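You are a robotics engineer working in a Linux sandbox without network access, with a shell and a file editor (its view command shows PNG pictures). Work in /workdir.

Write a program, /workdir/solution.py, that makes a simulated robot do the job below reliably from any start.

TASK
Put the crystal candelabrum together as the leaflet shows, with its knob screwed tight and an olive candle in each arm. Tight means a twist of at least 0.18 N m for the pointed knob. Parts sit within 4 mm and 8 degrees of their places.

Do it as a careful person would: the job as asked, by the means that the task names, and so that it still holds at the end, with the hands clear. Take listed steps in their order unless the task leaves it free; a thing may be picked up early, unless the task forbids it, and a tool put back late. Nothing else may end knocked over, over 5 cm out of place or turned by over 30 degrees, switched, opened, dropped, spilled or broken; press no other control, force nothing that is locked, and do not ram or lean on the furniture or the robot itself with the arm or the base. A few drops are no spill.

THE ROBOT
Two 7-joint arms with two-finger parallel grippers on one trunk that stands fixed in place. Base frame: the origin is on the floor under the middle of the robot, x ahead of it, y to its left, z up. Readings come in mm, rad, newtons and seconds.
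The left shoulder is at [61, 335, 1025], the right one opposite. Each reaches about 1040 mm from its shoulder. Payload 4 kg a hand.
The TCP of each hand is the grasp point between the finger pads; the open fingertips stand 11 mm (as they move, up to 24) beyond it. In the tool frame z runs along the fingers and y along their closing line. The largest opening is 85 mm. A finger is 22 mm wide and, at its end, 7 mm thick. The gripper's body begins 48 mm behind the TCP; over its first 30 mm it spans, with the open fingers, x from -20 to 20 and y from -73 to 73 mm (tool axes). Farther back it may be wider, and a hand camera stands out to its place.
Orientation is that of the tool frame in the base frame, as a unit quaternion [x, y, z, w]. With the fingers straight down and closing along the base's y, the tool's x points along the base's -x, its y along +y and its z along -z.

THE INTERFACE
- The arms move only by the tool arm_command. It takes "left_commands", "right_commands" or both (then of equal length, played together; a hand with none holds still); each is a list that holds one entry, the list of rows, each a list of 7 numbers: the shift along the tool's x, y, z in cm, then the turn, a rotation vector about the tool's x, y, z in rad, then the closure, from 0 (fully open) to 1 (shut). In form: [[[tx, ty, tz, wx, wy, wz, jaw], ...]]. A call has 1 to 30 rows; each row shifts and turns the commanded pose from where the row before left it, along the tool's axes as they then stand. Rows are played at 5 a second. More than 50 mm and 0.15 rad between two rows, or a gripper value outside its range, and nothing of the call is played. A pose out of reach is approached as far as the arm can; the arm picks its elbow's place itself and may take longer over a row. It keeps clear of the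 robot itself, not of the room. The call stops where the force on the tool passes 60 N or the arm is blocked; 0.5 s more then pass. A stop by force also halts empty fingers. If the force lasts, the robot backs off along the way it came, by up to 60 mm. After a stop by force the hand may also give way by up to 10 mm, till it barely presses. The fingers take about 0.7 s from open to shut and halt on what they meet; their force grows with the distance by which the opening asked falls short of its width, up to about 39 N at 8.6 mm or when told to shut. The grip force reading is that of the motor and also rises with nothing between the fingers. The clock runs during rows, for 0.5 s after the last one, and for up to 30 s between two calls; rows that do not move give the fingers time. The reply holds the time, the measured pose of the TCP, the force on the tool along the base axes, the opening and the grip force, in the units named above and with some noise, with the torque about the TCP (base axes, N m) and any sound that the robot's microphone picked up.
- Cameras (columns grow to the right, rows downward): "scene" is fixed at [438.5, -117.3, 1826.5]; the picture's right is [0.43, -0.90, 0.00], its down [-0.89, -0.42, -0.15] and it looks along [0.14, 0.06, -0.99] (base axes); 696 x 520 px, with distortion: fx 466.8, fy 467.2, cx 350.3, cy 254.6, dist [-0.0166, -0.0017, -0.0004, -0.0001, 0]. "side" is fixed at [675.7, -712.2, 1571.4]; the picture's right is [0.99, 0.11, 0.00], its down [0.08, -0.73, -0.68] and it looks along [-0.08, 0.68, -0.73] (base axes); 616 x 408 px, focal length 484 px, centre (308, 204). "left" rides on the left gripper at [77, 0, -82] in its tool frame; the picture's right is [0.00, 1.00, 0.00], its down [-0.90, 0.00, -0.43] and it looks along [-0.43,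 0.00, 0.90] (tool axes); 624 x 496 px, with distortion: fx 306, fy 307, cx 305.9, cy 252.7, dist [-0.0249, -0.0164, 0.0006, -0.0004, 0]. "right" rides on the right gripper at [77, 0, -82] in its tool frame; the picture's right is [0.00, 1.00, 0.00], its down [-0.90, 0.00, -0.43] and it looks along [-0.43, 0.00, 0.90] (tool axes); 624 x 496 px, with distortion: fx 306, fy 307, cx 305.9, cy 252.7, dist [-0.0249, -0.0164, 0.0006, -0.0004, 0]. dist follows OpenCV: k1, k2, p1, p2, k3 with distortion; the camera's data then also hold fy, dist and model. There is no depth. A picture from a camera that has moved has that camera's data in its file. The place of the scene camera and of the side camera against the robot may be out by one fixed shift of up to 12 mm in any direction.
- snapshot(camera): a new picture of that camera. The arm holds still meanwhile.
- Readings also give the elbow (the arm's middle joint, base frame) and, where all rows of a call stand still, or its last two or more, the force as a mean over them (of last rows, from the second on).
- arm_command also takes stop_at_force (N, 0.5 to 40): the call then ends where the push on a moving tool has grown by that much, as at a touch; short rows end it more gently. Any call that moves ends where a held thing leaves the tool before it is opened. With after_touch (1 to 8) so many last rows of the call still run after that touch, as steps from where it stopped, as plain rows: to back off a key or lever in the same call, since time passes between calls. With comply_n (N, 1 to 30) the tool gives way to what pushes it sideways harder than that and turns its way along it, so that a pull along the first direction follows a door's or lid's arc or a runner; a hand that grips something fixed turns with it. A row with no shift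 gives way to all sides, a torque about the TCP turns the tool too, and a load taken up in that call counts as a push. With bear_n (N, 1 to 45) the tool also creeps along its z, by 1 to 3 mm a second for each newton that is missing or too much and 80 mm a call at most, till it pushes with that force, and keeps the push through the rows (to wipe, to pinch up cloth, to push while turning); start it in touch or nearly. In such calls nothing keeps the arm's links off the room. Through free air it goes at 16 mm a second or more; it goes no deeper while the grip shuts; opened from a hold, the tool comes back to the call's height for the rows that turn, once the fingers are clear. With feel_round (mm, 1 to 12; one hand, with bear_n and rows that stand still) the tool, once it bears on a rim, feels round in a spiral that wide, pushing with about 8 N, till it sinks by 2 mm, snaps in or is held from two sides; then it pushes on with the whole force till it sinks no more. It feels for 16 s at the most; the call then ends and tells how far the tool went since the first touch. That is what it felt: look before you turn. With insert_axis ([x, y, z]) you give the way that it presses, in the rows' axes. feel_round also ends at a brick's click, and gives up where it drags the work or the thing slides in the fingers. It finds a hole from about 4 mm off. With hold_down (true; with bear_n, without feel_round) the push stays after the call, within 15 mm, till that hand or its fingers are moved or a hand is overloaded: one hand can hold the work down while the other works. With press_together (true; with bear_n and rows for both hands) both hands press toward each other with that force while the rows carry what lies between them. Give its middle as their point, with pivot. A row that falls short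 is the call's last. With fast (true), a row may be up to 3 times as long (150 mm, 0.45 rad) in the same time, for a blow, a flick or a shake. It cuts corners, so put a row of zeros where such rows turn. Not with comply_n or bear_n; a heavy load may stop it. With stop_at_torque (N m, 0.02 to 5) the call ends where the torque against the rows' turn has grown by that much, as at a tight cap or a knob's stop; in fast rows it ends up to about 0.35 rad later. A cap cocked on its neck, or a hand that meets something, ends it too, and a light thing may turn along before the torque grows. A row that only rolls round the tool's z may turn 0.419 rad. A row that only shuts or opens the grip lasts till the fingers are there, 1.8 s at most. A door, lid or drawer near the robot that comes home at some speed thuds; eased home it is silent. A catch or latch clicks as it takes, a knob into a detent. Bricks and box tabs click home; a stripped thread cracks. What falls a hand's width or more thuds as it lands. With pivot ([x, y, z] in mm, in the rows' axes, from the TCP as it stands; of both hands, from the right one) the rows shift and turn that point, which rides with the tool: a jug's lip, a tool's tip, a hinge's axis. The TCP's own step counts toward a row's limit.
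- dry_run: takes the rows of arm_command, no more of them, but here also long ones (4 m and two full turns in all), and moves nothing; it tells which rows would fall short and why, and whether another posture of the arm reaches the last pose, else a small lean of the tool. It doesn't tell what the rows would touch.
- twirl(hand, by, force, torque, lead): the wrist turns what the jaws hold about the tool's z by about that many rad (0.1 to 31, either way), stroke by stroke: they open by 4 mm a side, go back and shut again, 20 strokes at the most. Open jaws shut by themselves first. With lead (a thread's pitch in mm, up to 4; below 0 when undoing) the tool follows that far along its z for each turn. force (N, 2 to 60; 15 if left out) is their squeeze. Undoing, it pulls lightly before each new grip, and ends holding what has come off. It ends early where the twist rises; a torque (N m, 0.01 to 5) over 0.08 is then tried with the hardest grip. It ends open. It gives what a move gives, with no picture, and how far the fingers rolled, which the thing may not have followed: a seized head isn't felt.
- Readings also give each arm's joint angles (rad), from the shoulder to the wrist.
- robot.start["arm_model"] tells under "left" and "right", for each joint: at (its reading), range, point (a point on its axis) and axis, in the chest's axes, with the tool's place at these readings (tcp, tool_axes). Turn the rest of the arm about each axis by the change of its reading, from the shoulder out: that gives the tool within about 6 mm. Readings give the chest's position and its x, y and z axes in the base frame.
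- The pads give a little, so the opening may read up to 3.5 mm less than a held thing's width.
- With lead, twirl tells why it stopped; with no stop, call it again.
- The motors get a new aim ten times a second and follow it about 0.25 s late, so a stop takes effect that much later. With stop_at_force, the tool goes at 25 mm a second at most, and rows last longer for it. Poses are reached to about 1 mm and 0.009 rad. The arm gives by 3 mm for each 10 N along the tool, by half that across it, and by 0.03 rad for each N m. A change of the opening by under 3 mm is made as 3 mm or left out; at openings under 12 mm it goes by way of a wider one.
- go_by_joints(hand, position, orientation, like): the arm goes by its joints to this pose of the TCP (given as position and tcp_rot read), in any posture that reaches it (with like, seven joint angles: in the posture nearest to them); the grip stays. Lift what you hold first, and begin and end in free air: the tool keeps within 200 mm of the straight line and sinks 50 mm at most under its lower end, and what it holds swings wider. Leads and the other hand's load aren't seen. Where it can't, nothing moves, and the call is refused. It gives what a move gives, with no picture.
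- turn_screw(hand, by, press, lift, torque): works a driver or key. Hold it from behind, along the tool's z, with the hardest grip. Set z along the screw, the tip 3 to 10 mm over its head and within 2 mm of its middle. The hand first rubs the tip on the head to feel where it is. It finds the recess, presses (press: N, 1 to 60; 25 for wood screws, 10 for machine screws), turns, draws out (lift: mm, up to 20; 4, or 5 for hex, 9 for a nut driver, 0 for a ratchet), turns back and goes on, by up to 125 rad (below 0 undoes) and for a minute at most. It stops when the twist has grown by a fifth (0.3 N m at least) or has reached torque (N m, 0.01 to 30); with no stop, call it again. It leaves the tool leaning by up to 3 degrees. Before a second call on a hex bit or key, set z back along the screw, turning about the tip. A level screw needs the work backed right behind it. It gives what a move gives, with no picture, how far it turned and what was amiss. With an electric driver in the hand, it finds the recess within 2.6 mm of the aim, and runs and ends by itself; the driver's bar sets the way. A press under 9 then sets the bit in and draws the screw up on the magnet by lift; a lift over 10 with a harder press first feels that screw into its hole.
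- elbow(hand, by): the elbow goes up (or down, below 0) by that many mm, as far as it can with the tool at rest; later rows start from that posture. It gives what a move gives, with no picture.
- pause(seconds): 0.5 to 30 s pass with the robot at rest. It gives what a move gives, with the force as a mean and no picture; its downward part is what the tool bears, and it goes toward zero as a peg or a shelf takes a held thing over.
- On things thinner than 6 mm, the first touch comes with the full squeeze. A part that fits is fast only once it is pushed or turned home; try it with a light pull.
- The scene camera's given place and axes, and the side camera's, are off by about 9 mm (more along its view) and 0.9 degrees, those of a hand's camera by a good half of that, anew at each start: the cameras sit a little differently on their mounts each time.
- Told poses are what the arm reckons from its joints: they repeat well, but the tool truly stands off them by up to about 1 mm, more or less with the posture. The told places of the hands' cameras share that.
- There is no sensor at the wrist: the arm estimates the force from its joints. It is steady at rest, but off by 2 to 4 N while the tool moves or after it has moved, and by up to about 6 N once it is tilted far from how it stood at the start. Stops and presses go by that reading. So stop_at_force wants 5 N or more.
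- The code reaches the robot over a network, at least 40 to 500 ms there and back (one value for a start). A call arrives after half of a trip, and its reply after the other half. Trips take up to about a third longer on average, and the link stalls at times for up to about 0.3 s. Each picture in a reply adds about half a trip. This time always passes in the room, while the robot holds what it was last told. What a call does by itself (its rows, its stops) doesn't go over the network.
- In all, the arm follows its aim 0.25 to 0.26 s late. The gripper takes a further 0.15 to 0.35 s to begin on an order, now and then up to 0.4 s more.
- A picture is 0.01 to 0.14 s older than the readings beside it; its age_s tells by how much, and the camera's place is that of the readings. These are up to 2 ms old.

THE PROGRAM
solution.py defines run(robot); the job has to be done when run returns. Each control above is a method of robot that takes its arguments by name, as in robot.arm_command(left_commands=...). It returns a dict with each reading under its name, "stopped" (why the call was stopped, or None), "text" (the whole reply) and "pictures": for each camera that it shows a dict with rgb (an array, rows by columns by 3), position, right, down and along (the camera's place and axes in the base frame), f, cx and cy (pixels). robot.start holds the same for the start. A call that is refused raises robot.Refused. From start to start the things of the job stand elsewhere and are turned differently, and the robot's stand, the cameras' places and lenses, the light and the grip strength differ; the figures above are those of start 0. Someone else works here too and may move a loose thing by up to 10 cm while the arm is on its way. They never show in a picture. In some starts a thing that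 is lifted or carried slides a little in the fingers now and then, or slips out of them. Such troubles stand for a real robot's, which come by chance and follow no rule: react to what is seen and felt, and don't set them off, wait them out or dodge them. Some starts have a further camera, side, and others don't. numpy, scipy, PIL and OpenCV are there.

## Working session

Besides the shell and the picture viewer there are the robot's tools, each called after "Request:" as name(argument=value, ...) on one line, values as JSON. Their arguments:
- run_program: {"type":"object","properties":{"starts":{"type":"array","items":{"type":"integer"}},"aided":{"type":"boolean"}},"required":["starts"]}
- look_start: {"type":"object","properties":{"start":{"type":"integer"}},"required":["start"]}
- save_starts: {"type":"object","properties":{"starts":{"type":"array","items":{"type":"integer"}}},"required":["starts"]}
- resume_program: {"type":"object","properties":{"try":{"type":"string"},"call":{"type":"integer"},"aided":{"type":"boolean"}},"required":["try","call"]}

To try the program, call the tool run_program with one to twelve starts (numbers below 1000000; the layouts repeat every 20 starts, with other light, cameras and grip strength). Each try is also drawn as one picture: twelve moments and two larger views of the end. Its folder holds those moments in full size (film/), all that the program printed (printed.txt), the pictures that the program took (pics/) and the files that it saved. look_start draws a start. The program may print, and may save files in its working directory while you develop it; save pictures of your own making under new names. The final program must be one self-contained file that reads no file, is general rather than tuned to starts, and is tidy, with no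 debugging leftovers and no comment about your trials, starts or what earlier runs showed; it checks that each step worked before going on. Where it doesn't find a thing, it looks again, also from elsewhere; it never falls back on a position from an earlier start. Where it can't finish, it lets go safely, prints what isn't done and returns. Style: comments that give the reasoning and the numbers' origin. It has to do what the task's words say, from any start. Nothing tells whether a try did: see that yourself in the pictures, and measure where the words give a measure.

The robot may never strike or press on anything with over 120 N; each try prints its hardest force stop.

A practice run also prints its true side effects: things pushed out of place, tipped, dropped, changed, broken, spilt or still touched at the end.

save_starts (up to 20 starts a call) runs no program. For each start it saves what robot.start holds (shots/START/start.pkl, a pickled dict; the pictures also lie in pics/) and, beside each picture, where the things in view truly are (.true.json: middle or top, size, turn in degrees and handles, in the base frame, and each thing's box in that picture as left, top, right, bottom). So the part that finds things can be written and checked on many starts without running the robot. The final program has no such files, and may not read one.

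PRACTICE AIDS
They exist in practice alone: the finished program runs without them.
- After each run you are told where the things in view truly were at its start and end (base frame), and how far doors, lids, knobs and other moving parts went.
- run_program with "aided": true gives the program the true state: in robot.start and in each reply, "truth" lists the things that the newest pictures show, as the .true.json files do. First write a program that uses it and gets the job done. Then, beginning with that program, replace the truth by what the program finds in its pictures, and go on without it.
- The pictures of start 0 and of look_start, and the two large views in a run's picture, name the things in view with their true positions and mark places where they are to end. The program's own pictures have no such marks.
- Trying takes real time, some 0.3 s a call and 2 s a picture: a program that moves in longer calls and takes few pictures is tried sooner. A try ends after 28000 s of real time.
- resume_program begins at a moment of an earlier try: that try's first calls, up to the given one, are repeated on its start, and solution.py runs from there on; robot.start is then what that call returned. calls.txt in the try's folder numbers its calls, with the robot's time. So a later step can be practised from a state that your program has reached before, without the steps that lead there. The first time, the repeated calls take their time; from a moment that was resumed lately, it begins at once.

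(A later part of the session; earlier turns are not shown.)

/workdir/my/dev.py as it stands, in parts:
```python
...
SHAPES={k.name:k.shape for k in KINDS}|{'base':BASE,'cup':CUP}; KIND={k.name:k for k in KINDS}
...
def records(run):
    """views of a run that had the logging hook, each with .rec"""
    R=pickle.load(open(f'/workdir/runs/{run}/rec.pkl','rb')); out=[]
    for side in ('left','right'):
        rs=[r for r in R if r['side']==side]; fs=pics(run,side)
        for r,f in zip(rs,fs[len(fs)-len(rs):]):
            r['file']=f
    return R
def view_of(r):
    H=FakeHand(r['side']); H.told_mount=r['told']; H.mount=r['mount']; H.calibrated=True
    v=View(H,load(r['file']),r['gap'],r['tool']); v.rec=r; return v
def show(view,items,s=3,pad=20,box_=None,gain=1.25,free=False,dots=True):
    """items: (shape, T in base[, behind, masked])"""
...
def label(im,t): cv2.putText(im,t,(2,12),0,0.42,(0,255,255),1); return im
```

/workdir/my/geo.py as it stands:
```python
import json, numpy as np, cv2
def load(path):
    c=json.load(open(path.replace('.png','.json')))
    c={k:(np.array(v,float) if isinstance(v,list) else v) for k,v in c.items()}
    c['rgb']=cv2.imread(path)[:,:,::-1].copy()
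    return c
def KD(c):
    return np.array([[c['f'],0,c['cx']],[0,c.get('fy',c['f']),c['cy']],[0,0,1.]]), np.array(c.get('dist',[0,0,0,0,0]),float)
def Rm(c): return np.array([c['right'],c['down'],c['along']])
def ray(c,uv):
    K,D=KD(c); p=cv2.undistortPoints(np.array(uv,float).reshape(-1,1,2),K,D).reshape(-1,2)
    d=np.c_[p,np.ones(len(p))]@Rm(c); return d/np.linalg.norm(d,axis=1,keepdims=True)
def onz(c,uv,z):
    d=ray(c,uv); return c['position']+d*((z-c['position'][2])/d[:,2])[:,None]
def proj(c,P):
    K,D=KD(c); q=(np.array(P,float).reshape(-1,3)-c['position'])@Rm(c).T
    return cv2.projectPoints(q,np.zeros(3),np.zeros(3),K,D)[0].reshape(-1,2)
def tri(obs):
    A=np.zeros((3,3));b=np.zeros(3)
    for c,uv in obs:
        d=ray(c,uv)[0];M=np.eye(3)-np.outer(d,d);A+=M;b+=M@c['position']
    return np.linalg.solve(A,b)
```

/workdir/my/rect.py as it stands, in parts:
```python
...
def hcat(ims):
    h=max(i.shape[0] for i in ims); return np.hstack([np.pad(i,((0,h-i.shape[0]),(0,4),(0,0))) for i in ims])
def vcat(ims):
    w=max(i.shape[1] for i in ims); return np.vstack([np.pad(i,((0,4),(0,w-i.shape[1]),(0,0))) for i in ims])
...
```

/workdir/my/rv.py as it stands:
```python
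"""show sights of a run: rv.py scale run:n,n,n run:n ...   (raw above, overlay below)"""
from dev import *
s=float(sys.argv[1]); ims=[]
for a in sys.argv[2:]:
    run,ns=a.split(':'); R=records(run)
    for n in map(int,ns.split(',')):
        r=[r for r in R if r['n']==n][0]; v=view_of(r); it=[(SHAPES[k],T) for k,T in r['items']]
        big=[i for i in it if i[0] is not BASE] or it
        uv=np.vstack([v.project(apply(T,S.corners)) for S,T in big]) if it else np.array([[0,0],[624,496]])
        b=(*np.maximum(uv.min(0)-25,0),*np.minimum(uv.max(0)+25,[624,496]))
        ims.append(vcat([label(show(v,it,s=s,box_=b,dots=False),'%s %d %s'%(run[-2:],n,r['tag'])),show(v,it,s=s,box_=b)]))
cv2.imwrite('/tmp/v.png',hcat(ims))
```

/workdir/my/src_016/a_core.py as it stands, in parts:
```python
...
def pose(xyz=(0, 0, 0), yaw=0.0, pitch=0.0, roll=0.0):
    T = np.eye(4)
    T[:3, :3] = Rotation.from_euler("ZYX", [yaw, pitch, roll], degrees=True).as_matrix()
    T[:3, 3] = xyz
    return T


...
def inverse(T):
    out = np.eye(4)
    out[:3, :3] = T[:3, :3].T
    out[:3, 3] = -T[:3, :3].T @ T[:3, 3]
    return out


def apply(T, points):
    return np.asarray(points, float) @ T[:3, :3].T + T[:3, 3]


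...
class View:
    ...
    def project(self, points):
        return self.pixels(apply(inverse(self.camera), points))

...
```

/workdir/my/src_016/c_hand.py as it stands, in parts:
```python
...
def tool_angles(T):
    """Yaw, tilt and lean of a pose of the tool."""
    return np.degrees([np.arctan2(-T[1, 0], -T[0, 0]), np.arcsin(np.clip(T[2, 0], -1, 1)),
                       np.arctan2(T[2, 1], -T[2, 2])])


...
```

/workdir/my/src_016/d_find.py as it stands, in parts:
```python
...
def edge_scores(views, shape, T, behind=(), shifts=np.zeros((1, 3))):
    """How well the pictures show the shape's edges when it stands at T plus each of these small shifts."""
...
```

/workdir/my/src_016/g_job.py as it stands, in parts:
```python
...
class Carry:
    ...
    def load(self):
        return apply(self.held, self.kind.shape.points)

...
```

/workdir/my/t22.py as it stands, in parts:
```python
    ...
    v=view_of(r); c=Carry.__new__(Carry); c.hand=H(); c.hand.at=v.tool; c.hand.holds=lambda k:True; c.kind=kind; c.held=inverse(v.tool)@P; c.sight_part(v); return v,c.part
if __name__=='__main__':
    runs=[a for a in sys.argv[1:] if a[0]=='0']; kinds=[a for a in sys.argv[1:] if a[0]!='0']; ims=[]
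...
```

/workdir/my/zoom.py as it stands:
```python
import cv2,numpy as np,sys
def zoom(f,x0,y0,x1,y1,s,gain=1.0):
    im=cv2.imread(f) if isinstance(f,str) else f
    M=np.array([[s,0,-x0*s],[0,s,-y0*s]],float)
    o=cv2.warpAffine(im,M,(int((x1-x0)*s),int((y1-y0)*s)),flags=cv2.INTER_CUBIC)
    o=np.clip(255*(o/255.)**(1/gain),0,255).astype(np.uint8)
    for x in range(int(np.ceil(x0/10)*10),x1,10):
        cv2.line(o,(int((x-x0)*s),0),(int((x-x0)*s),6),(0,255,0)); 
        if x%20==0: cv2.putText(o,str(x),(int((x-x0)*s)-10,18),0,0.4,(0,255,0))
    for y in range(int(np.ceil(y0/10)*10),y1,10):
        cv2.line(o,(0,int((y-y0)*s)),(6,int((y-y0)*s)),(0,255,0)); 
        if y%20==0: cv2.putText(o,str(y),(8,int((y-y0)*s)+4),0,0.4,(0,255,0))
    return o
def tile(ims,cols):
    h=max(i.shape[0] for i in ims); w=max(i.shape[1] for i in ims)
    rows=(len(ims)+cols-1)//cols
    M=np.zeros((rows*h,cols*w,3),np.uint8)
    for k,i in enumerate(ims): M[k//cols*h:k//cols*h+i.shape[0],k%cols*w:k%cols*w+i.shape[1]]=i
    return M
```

```bash
cd /workdir; cat my/dev.py; python3 my/rv.py 2.5 016_start39:159,174,188; python3 - <<'EOF'
import pickle, numpy as np
np.set_printoptions(suppress=True, precision=2, linewidth=200)
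C=pickle.load(open('runs/016_start39/replies.pkl','rb'))
for n,name,kw,r in C:
    if 139<=n<=147 or 160<=n<=187:
        if name=='arm_command':
            rows=np.array(kw['left_commands'][0])
            print(n,len(rows),rows[:,:3].sum(0)*10,kw.get('stop_at_force'),r['left_position'],r['left_force'],r['left_wrist_torque'],r['left_finger_gap'],r['left_gripper_force'],(r['stopped'] or '')[:70])
EOF
```

```text
import sys,glob,json,os,time,pickle; sys.path.insert(0,'/workdir/my')
for _f in sorted(glob.glob('/workdir/src/[a-z]_*.py')): exec(compile(open(_f).read(),_f,'exec'))
from geo import load
from zoom import tile
from rect import hcat,vcat
np.set_printoptions(suppress=True,precision=2,linewidth=200)
SHAPES={k.name:k.shape for k in KINDS}|{'base':BASE,'cup':CUP}; KIND={k.name:k for k in KINDS}
class FakeHand:
    def __init__(s,side,run=None):
        s.side=side; s.calibrated=False
        T=np.eye(4); a=np.radians(25.35); T[:3,:3]=np.array([[0,1,0],[-np.cos(a),0,-np.sin(a)],[-np.sin(a),0,np.cos(a)]]).T; T[:3,3]=[77,0,-82]
        s.told_mount=T; s.mount=T.copy()
_View=View
def View(hand,pic,gap,tool=None):
    hand.gap=gap; hand.at=camera_pose(pic)@inverse(hand.told_mount); v=_View(hand,pic)
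    if tool is not None: v.tool=tool.copy()
    return v
def pics(run,side): return sorted(glob.glob(f'/workdir/runs/{run}/pics/*_{side}.png'))
def records(run):
    """views of a run that had the logging hook, each with .rec"""
    R=pickle.load(open(f'/workdir/runs/{run}/rec.pkl','rb')); out=[]
    for side in ('left','right'):
        rs=[r for r in R if r['side']==side]; fs=pics(run,side)
        for r,f in zip(rs,fs[len(fs)-len(rs):]):
            r['file']=f
    return R
def view_of(r):
    H=FakeHand(r['side']); H.told_mount=r['told']; H.mount=r['mount']; H.calibrated=True
    v=View(H,load(r['file']),r['gap'],r['tool']); v.rec=r; return v
def show(view,items,s=3,pad=20,box_=None,gain=1.25,free=False,dots=True):
    """items: (shape, T in base[, behind, masked])"""
    U=[view.edges(it[0],inverse(view.camera)@it[1],*it[2:])[1] for it in items]; uv=np.vstack(U) if U else np.zeros((0,2))
    if box_ is None and not len(uv): box_=(0,0,624/s,496/s)
    x0,y0,x1,y1=box_ if box_ else (*np.maximum(uv.min(0)-pad,0),*np.minimum(uv.max(0)+pad,[624,496]))
    im=(255*(np.clip(view.rgb,0,255)/255)**(1/gain))[:,:,::-1].astype(np.uint8).copy()
    if free: im[...,2]=np.where(view.free>0,im[...,2],np.minimum(im[...,2].astype(int)+50,255))
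    o=cv2.warpAffine(im,np.array([[s,0,-x0*s],[0,s,-y0*s]],float),(max(10,int((x1-x0)*s)),max(10,int((y1-y0)*s))),flags=cv2.INTER_CUBIC)
    for k,u in enumerate(U if dots else []):
      for p in (u-[x0,y0])*s:
        if np.all(abs(p)<5000): cv2.circle(o,(int(round(p[0]*8)),int(round(p[1]*8))),7,((0,255,0),(255,0,255))[k%2],-1,cv2.LINE_AA,3)
    return o
def label(im,t): cv2.putText(im,t,(2,12),0,0.42,(0,255,255),1); return im
139 11 [-15.6   -1.85  54.39] 10 [601.8, -96.8, 942.1] [0.1, -0.6, 0.1] [0.25, -0.21, 0.06] 20.7 27.0 
140 3 [-1.35 -0.53  5.93] 10 [602.1, -96.1, 936.2] [0.5, 1.0, -0.2] [-0.25, -0.19, -0.17] 20.7 26.9 
141 2 [-1.29 -0.34  2.52] 10 [601.4, -95.9, 933.4] [-1.0, -1.6, 0.5] [-0.13, -0.34, -0.06] 20.7 26.6 
142 14 [-7.16 -0.31 27.07] 6 [600.9, -97.0, 910.1] [-0.8, -2.1, 4.6] [0.14, -0.05, -0.22] 20.7 27.2 
143 3 [-1.55 -0.05  5.8 ] 6 [601.7, -98.0, 908.6] [-0.1, -3.0, 9.1] [0.33, 0.03, -0.33] 21.3 26.9 
144 3 [-1.57 -0.04  5.79] 10 [601.9, -99.2, 906.8] [-1.2, -3.6, 13.2] [0.32, -0.15, -0.26] 21.7 26.5 
145 1 [0. 0. 0.] None [602.1, -97.5, 908.1] [-0.8, 0.2, -0.6] [0.18, -0.31, -0.12] 42.0 0.0 
146 1 [0. 0. 0.] None [602.1, -97.6, 908.3] [-1.1, 0.3, -0.8] [0.17, -0.37, -0.13] 42.0 0.0 
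147 5 [ 13.37   0.05 -48.18] None [601.6, -95.1, 944.1] [0.7, 0.5, 0.3] [-0.03, -0.16, -0.01] 42.0 0.1 
160 8 [-2.97 -1.19 41.33] 10 [606.7, 76.7, 938.4] [0.4, 3.1, -1.6] [0.19, -0.1, -0.07] 20.7 26.4 
161 3 [-0.48  0.27  4.61] 10 [606.7, 77.4, 934.2] [0.2, 3.3, 1.0] [0.03, 0.0, -0.01] 20.7 27.3 
162 2 [-0.72 -0.17  3.59] 10 [607.5, 77.2, 930.5] [0.2, 4.0, -0.5] [-0.06, -0.12, 0.09] 20.7 27.0 
163 14 [-2.68 -0.06 27.87] 6 [608.0, 77.7, 927.3] [0.9, 3.2, 1.3] [-0.12, -0.08, -0.02] 20.7 26.4 stopped in row 8 (left hand): the force on the tool changed by as much
164 7 [ 12.74   7.09 -24.38] None [596.9, 83.2, 952.3] [0.9, -0.9, 0.2] [0.12, 0.15, 0.0] 20.7 27.0 
166 4 [-10.95  -6.74  12.52] 10 [606.1, 77.0, 938.9] [-1.0, 0.8, -0.3] [-0.15, -0.29, -0.01] 20.7 26.8 
167 3 [-1.08 -0.46  4.99] 10 [607.0, 76.8, 933.9] [0.6, 2.8, 0.4] [-0.07, -0.22, 0.05] 20.7 27.1 
168 2 [ 0.12 -0.48  2.86] 10 [606.5, 76.8, 931.0] [0.3, 4.4, 0.3] [-0.12, -0.16, 0.1] 20.7 26.8 
169 3 [ 0.42 -0.13 -7.83] 10 [607.1, 76.7, 938.9] [-1.0, 3.4, -0.8] [0.01, -0.51, -0.15] 20.7 26.7 
170 3 [-0.12 -0.15  5.07] 10 [606.5, 76.8, 933.8] [0.2, 3.7, -1.3] [0.07, -0.04, -0.11] 20.7 27.0 
171 2 [-0.55 -0.19  2.97] 10 [607.4, 76.8, 930.6] [0.1, 3.2, 0.7] [0.13, -0.15, 0.08] 20.7 27.0 
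172 14 [-2.4  -0.19 27.9 ] 6 [607.5, 77.1, 927.6] [-0.2, 2.8, 0.0] [0.07, -0.24, -0.09] 20.7 26.7 stopped in row 8 (left hand): the force on the tool changed by as much
173 13 [ 14.35 -10.39 -87.39] None [600.2, 63.9, 1015.7] [0.4, 0.9, -0.3] [0.03, -0.07, 0.03] 20.7 27.5 
175 14 [-12.83  11.02  75.95] 10 [606.9, 75.7, 939.5] [0.4, 1.4, 0.4] [-0.01, -0.39, 0.06] 20.7 27.4 
176 3 [-0.   -0.53  5.55] 10 [606.1, 76.1, 933.8] [-0.1, 1.4, 0.2] [0.12, -0.06, 0.17] 20.7 26.8 
177 2 [-0.56 -1.43  2.36] 10 [607.6, 75.2, 932.2] [-2.4, 4.4, 0.1] [-0.02, -0.33, -0.01] 20.7 26.0 
178 3 [ 1.65  0.06 -6.66] 10 [605.5, 73.4, 938.5] [0.7, 2.0, -0.4] [-0.05, -0.01, -0.04] 20.7 26.6 
179 3 [-1.37  1.75  4.44] 10 [606.9, 75.7, 933.8] [0.2, 1.1, 0.5] [-0.25, -0.16, -0.07] 20.7 27.0 
180 2 [ 0.35 -0.25  3.09] 10 [606.8, 75.6, 930.2] [-1.0, 2.9, 1.1] [-0.41, -0.28, -0.09] 20.7 26.9 
181 14 [-2.13  0.03 27.92] 6 [606.9, 75.5, 924.6] [0.1, -0.6, -0.7] [0.08, -0.03, 0.04] 20.7 27.2 stopped in row 8 (left hand): the force on the tool changed by as much
182 8 [-1.67  0.02 21.94] 6 [607.7, 75.8, 905.8] [0.8, 1.1, 3.6] [-0.21, 0.11, -0.04] 20.3 26.7 
183 3 [-0.44  0.05  5.98] 10 [608.9, 76.1, 904.0] [2.8, 1.8, 7.1] [-0.54, 0.12, 0.18] 20.7 26.8 
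184 1 [0. 0. 0.] None [609.2, 76.1, 904.9] [0.9, 0.1, -1.3] [-0.07, -0.08, 0.13] 42.4 0.1 
185 1 [0. 0. 0.] None [609.3, 76.1, 905.0] [0.8, 0.3, -1.1] [-0.1, -0.09, 0.13] 42.4 0.0 
186 5 [  3.52  -1.34 -49.86] None [606.7, 74.3, 947.2] [0.2, 1.9, 0.0] [-0.3, -0.1, -0.24] 42.4 0.1 
187 3 [-2.03  1.71 -7.99] None [609.6, 75.9, 955.3] [-0.7, 0.6, -0.1] [-0.18, -0.3, 0.02] 42.4 0.0 
```

View /tmp/v.png

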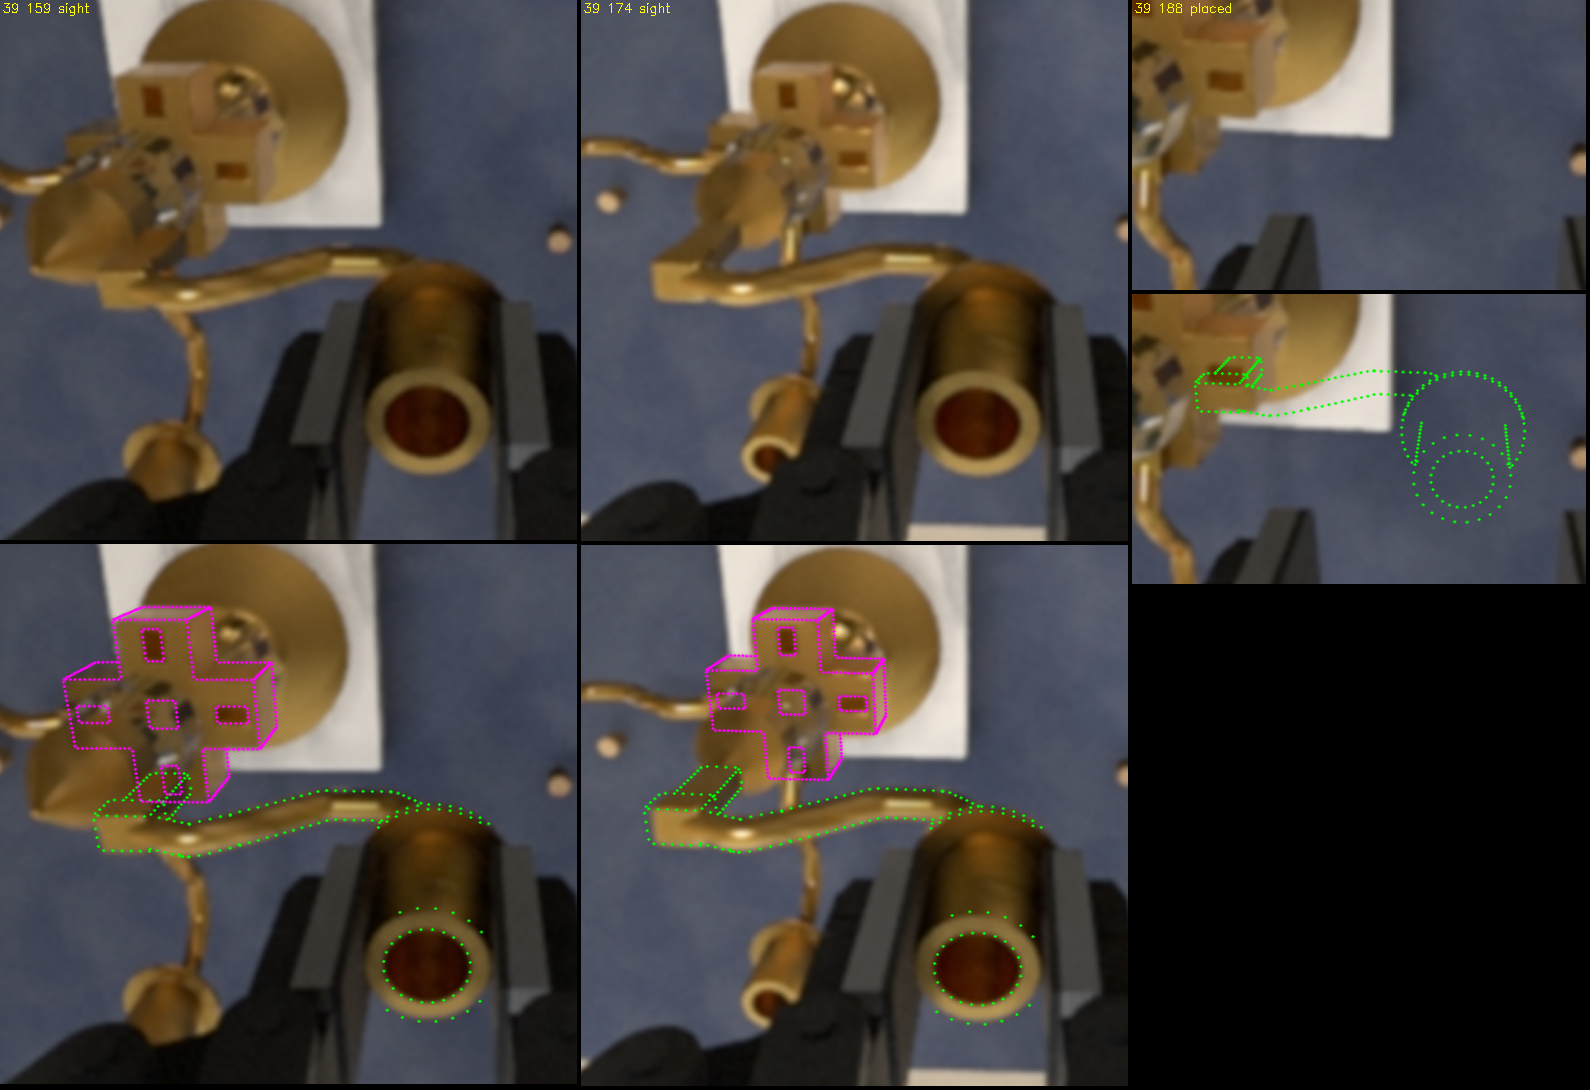

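```bash
cd /workdir; awk '$1>=238 && $1<=279' runs/016_start35/log.txt | cut -c1-150; awk '$1>=396 && $1<=453' runs/016_start35/log.txt | cut -c1-150; for s in 35 36 37 39 40 41; do grep "part d" runs/016_start$s/log.txt | awk -v s=$s '{gsub(/[][]/," "); if ($7<-2||$7>2) print s, $0}'; done
```

```text
 238   666   shows True [-1.2  1.1  0. ] s0.94
 240   669 PLAN 0.5s ring right from [ 792. -315.  750.] [-162.3   15.     0. ] to [693. -11. 879.] [-165.8   13.1   -0.5]
 242   673   pre d [ 0.4 -0.2  0. ] [0.9 0.  0. ] s1.14 j7 19
 246   680   took gap 46.1 grip 23.6 held [ 0.3  0.  -0.3]
 248   684   part d [-0.5 -0.2 -4.4] [-0.   0.6 -0.1] s0.70 j7 -15
 248   684   guide d [1.3 0.5 0. ] [692.6 -11.  833.1] yaw -0.7 s0.79
 254   692   aim True [0.4 0.2 0.3] [ 0.2 -0.1 -0.1]
 255   696   lower False [ 0.8  0.4 -5.1] F [1.6 2.9 0.4]
 256   697   lower False [ 1.9  0.5 -6.8] F [0.6 0.9 5. ]
 257   699   lower False [ 2.7  0.9 -8.8] F [3.5 0.9 8.6]
 260   703   part d [-1.8 -0.7  0.2] [-0.   1.7 -0.4] s0.64 j7 -14
 260   703   guide d [-0.1  0.4  0. ] [692.5 -10.5 833.1] yaw -0.7 s0.78
 263   707   aim True [-0.   0.2  0.2] [ 0.2 -0.1 -0. ]
 264   711   lower False [ 0.2  0.2 -6.6] F [ 0.2  2.2 -0.3]
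 265   712   lower False [ 1.1  0.4 -7.5] F [-0.8  2.3  4.2]
 266   713   lower False [ 1.6  0.5 -8.6] F [-0.3  1.6  9. ]
 269   717   part d [-0.3 -0.1  0. ] [-0.   0.8 -0.2] s0.64 j7 -17
 269   717   guide d [-0.1  0.1  0. ] [692.5 -10.4 833.1] yaw -0.7 s0.81
 272   722   aim True [ 0.2 -0.1 -0.5] [ 0.3  0.  -0.4]
 273   725   lower False [-0.   0.1 -5.6] F [ 0.5  2.8 -2.5]
 274   727   lower True [ 0.4 -0.  -7.4] F [-0.3  2.3  0.1]
 278   730   shows True [ 0.8 -0.8  0. ] s1.70
 279   730 PLAN 0.5s ring right from [ 792. -221.  750.] [-165.5   15.     0. ] to [606.  79. 879.] [-165.1   14.5    2. ]
 396   909   shows True [-1.2 -1.1  0. ] s1.17
 397   909 PLAN 0.6s candle right from [ 560. -230.  803.] [-149.9   11.     0.5] to [517.  -9. 882.] [-150.3   11.7    1. ]
 399   913   pre d [ 0.2  0.6 -0. ] [-0.  -1.5  0.8] s1.00 j7 18
 403   920   took gap 12.8 grip 24.0 held [-0.   0.  -0.3]
 405   923   part d [-2.8 -1.7  0. ] [-0.   1.3 -0.8] s0.50 j7 -14
 405   923   guide d [-0.9  0.2  0. ] [518.1  -8.7 833.1] yaw 179.6 s0.59
 411   930   aim True [0.1 0.8 0.1] [-0.   0.5 -0.2]
 412   933   lower True [ 0.2 -0.9 20. ] F [ 1.5  1.6 -0.3]
 414   935   part d [-2.  -1.  -3.3] [-0.   0.1 -0.1] s0.48 j7 -12
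 414   935   guide d [-0.2  0.9  0. ] [517.9  -7.8 833.1] yaw 179.6 s0.68
 417   938   aim True [-0.3  0.   0. ] [0.3 0.3 0.2]
 418   941   lower False [ 0.2 -1.9 16.6] F [-0.7  1.4  4.1]
 420   944   lower True [-3.2 -3.5 16.9] F [0.6 1.1 2.9]
 421   945   lower True [-2.4 -3.7 16.1] F [ 0.9 -0.2  1.5]
 422   947   lower True [-3.3 -3.7  2.9] F [2.8 0.9 1. ]
 426   951   shows False [-3.1  1.7  0. ] s0.79
 426   951 MISHAP <run_path>.Mishap: the candle does not show in its place
 452   975 stock 1.5s base [605.2  -9.4 744.7] -0.04 off [-0.1 -0.5 -0. ] mat [ 525.2 -364.4] [865.2 345.6] missing {'candle': 1}
 452   975       
 453   980 end
35  248   684   part d  -0.5 -0.2 -4.4   -0.   0.6 -0.1  s0.70 j7 -15
35  414   935   part d  -2.  -1.  -3.3   -0.   0.1 -0.1  s0.48 j7 -12
36  321   826   part d  -2.5 -1.2 -3.5   -0.   0.6 -0.4  s0.28 j7 1
37  323   741   part d  -0.9 -0.9 -4.    -0.   0.6 -0.6  s0.54 j7 22
40  284   702   part d  -0.8 -0.2 -4.7    0.  -0.2  0.1  s0.65 j7 -32
```

```bash
cd /workdir; python3 my/rv.py 1.8 016_start35:248,260,405,414 016_start37:323 016_start36:321; python3 -c "
import cv2; print(cv2.imread('/tmp/v.png').shape)"
```

```text
(1000, 1392, 3)
```

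View /tmp/v.png

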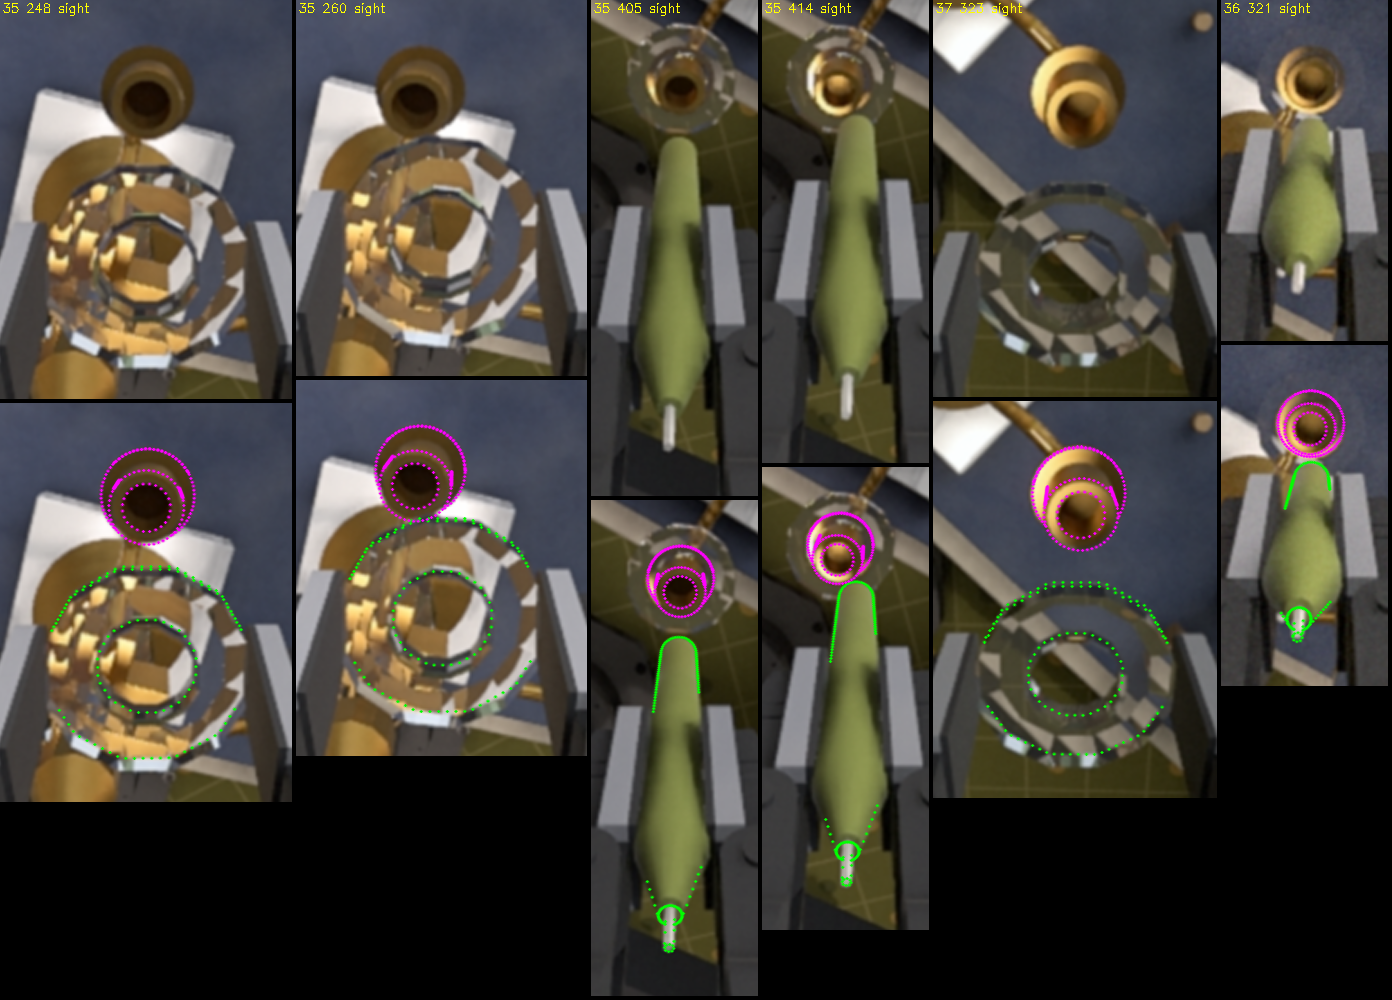

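```bash
cd /workdir; cat > my/t30.py <<'EOF'
"""merit against slide for first in-hand sights"""
from dev import *
kind=KIND[sys.argv[1]]; runs=sorted(glob.glob('/workdir/runs/016_*'))
S=[]
for run in runs:
    R=records(os.path.basename(run))
    for i,r in enumerate(R):
        if 'sight' in r['tag'] and r['items'][0][0]==kind.name and 'pre' in R[i-1]['tag']: S.append((run[-2:],r))
def curve(shape,r,v,slides):
    part=r['prior']; frame=pose(apply(part,kind.hold),tool_angles(r['tool'])[0]); along=np.arange(-3,3.1,0.5)[:,None]*frame[:3,0]
    out=[]
    for s in slides:
        out.append(max(edge_scores([v],shape,frame@pose((0,0,-s),0,p)@inverse(frame)@part,shifts=along).max() for p in (-2,-1,0,1,2)))
    return np.array(out)
if __name__=='__main__':
    slides=np.arange(-6,9,1); A=[]
    for s,r in S:
        c=curve(kind.shape,r,view_of(r),slides); A.append(c); print(s,r['n'],(c*100).round().astype(int),slides[c.argmax()])
    print(slides); print((np.mean(A,0)*100).round().astype(int))
EOF
python3 my/t30.py ring; python3 my/t30.py candle;  python3 my/t30.py arm | tail -2
```

```text
35 248 [57 59 62 65 66 65 62 66 69 70 71 71 72 71 70] 6
35 287 [56 58 59 59 58 56 54 51 56 56 56 57 56 57 58] -3
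35 304 [37 41 43 45 45 47 48 50 51 51 47 48 49 48 45] 2
35 325 [28 39 38 38 41 42 43 43 44 45 43 44 43 40 38] 3
36 242 [62 67 70 70 73 74 74 71 71 73 75 77 77 72 69] 6
36 263 [56 61 61 64 63 63 61 61 59 58 58 59 60 61 60] -3
36 284 [49 52 54 57 58 59 56 54 52 53 53 51 50 47 45] -1
36 301 [44 47 49 50 52 55 57 57 58 57 57 57 54 49 43] 2
37 283 [60 62 63 63 63 63 61 60 58 57 58 60 62 61 59] -2
37 303 [50 51 53 54 55 56 55 54 53 56 56 57 56 54 52] 5
37 323 [42 44 44 44 45 46 48 51 52 53 55 55 54 52 49] 4
37 344 [53 56 58 58 59 59 60 60 61 65 67 67 65 64 60] 5
40 221 [54 57 59 60 61 63 63 63 61 59 59 59 59 57 55] 0
40 241 [58 63 65 67 69 69 69 67 64 63 64 65 66 67 60] -1
40 264 [45 47 50 53 55 56 56 55 54 53 42 43 43 43 41] 0
40 284 [50 53 54 57 56 57 57 56 61 64 66 68 69 67 63] 6
41 197 [64 66 67 67 66 67 67 66 65 61 63 64 64 59 55] -4
41 214 [49 55 57 59 59 59 57 55 58 60 61 59 58 53 52] 4
41 231 [48 51 56 58 58 59 60 60 59 58 56 54 52 51 49] 0
41 248 [52 51 50 50 52 52 51 51 52 55 55 54 51 49 47] 3
[-6 -5 -4 -3 -2 -1  0  1  2  3  4  5  6  7  8]
[51 54 56 57 58 58 58 58 58 58 58 58 58 56 54]
35 345 [24 25 33 42 44 44 42 42 43 42 41 39 36 30 26] -2
35 368 [36 49 49 50 50 52 52 52 52 51 53 42 35 37 36] 4
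35 388 [44 43 42 49 52 52 54 54 52 54 53 53 41 39 38] 1
35 405 [43 42 38 43 50 50 51 51 51 52 46 42 41 40 40] 3
36 321 [19 19 23 28 33 37 37 34 35 36 33 37 42 38 38] 6
36 344 [31 43 44 42 44 43 41 42 39 41 41 40 36 33 33] -2
36 361 [39 46 52 54 49 50 51 52 53 54 53 45 35 34 33] 3
36 381 [45 42 54 50 51 52 52 53 50 52 50 53 50 39 40] -4
37 361 [32 41 43 37 42 42 40 41 44 42 43 43 43 41 41] 2
37 384 [35 42 41 44 46 44 48 48 47 47 45 48 43 31 29] 0
37 404 [48 47 55 52 54 55 56 58 56 57 52 49 40 40 40] 1
37 424 [21 23 31 35 36 35 36 36 36 34 35 33 22 20 20] 1
40 302 [26 29 37 40 36 36 36 35 39 41 39 42 39 30 26] 5
40 319 [36 36 46 51 53 50 54 51 54 56 55 56 42 37 36] 5
40 336 [41 37 43 51 52 53 55 55 57 55 55 46 37 36 36] 2
40 356 [31 37 45 50 47 50 49 52 50 52 50 45 32 32 32] 3
41 265 [18 35 38 37 37 39 37 37 37 36 34 27 22 23 21] -1
41 285 [26 28 39 41 41 39 42 40 43 40 34 34 35 33 34] 2
41 308 [34 35 45 44 45 47 44 45 45 46 39 38 36 35 34] -1
41 328 [27 26 29 40 38 38 38 36 37 41 28 25 26 26 24] 3
[-6 -5 -4 -3 -2 -1  0  1  2  3  4  5  6  7  8]
[33 36 41 44 45 45 46 46 46 46 44 42 37 34 33]
[-6 -5 -4 -3 -2 -1  0  1  2  3  4  5  6  7  8]
[53 55 57 59 60 62 63 63 62 60 59 56 54 52 51]
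```

```bash
cd /workdir; cat > my/t31.py <<'EOF'
"""zoom on tenon + slot"""
from dev import *
ims=[]
for a in sys.argv[1:]:
    run,ns=a.split(':'); R=records(run)
    for n in map(int,ns.split(',')):
        r=[r for r in R if r['n']==n][0]; v=view_of(r); it=[(SHAPES[k],T) for k,T in r['items']]
        c=v.project(apply(it[0][1],[[3,0,15]]))[0]; b=(c[0]-30,c[1]-28,c[0]+30,c[1]+28)
        ims.append(vcat([label(show(v,it,s=5,box_=b,dots=False,gain=1.4),'%s %d'%(run[-2:],n)),show(v,it[:1],s=5,box_=b,gain=1.4)]))
cv2.imwrite('/tmp/v.png',vcat([hcat(ims[i:i+6]) for i in range(0,len(ims),6)]))
EOF
for s in 35 36 37 39 40 41; do echo -n "$s: "; awk '/PLAN/{k=$5} k=="arm" && /part d/{printf "%s,",$1} k=="arm" && /lower/{printf "(%s) ", ($0 ~ / (1[5-9]|2[0-9])\.[0-9 ]\]/)?"miss":"in"}' runs/016_start$s/log.txt; echo; done
```

```text
35: 126,(in) 147,(in) 168,(miss) 177,(in) 194,(miss) 200,(miss) 209,(miss) 218,(miss) 227,(in) 
36: 123,(miss) 132,(miss) 141,(miss) 147,(miss) 156,(in) 177,(in) (in) (miss) 201,(in) 221,(in) 
37: 158,(in) 179,(in) 200,(miss) 209,(in) 229,(miss) 238,(miss) 247,(miss) 256,(miss) 265,(in) 
39: 117,(in) 138,(in) (in) (in) 159,(miss) 165,(miss) 174,(miss) (in) (in) 225,(in) 
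40: 117,(in) 138,(in) 156,(miss) 165,(miss) 174,(in) 194,(miss) 203,(in) 
41: 117,(in) 138,(in) 156,(in) 176,(in) 
```

```bash
cd /workdir; python3 my/t31.py 016_start35:126,194,209 016_start36:123,132,201 016_start37:179,229,247 016_start40:156,194 016_start41:176
```

```text
(no output)
```

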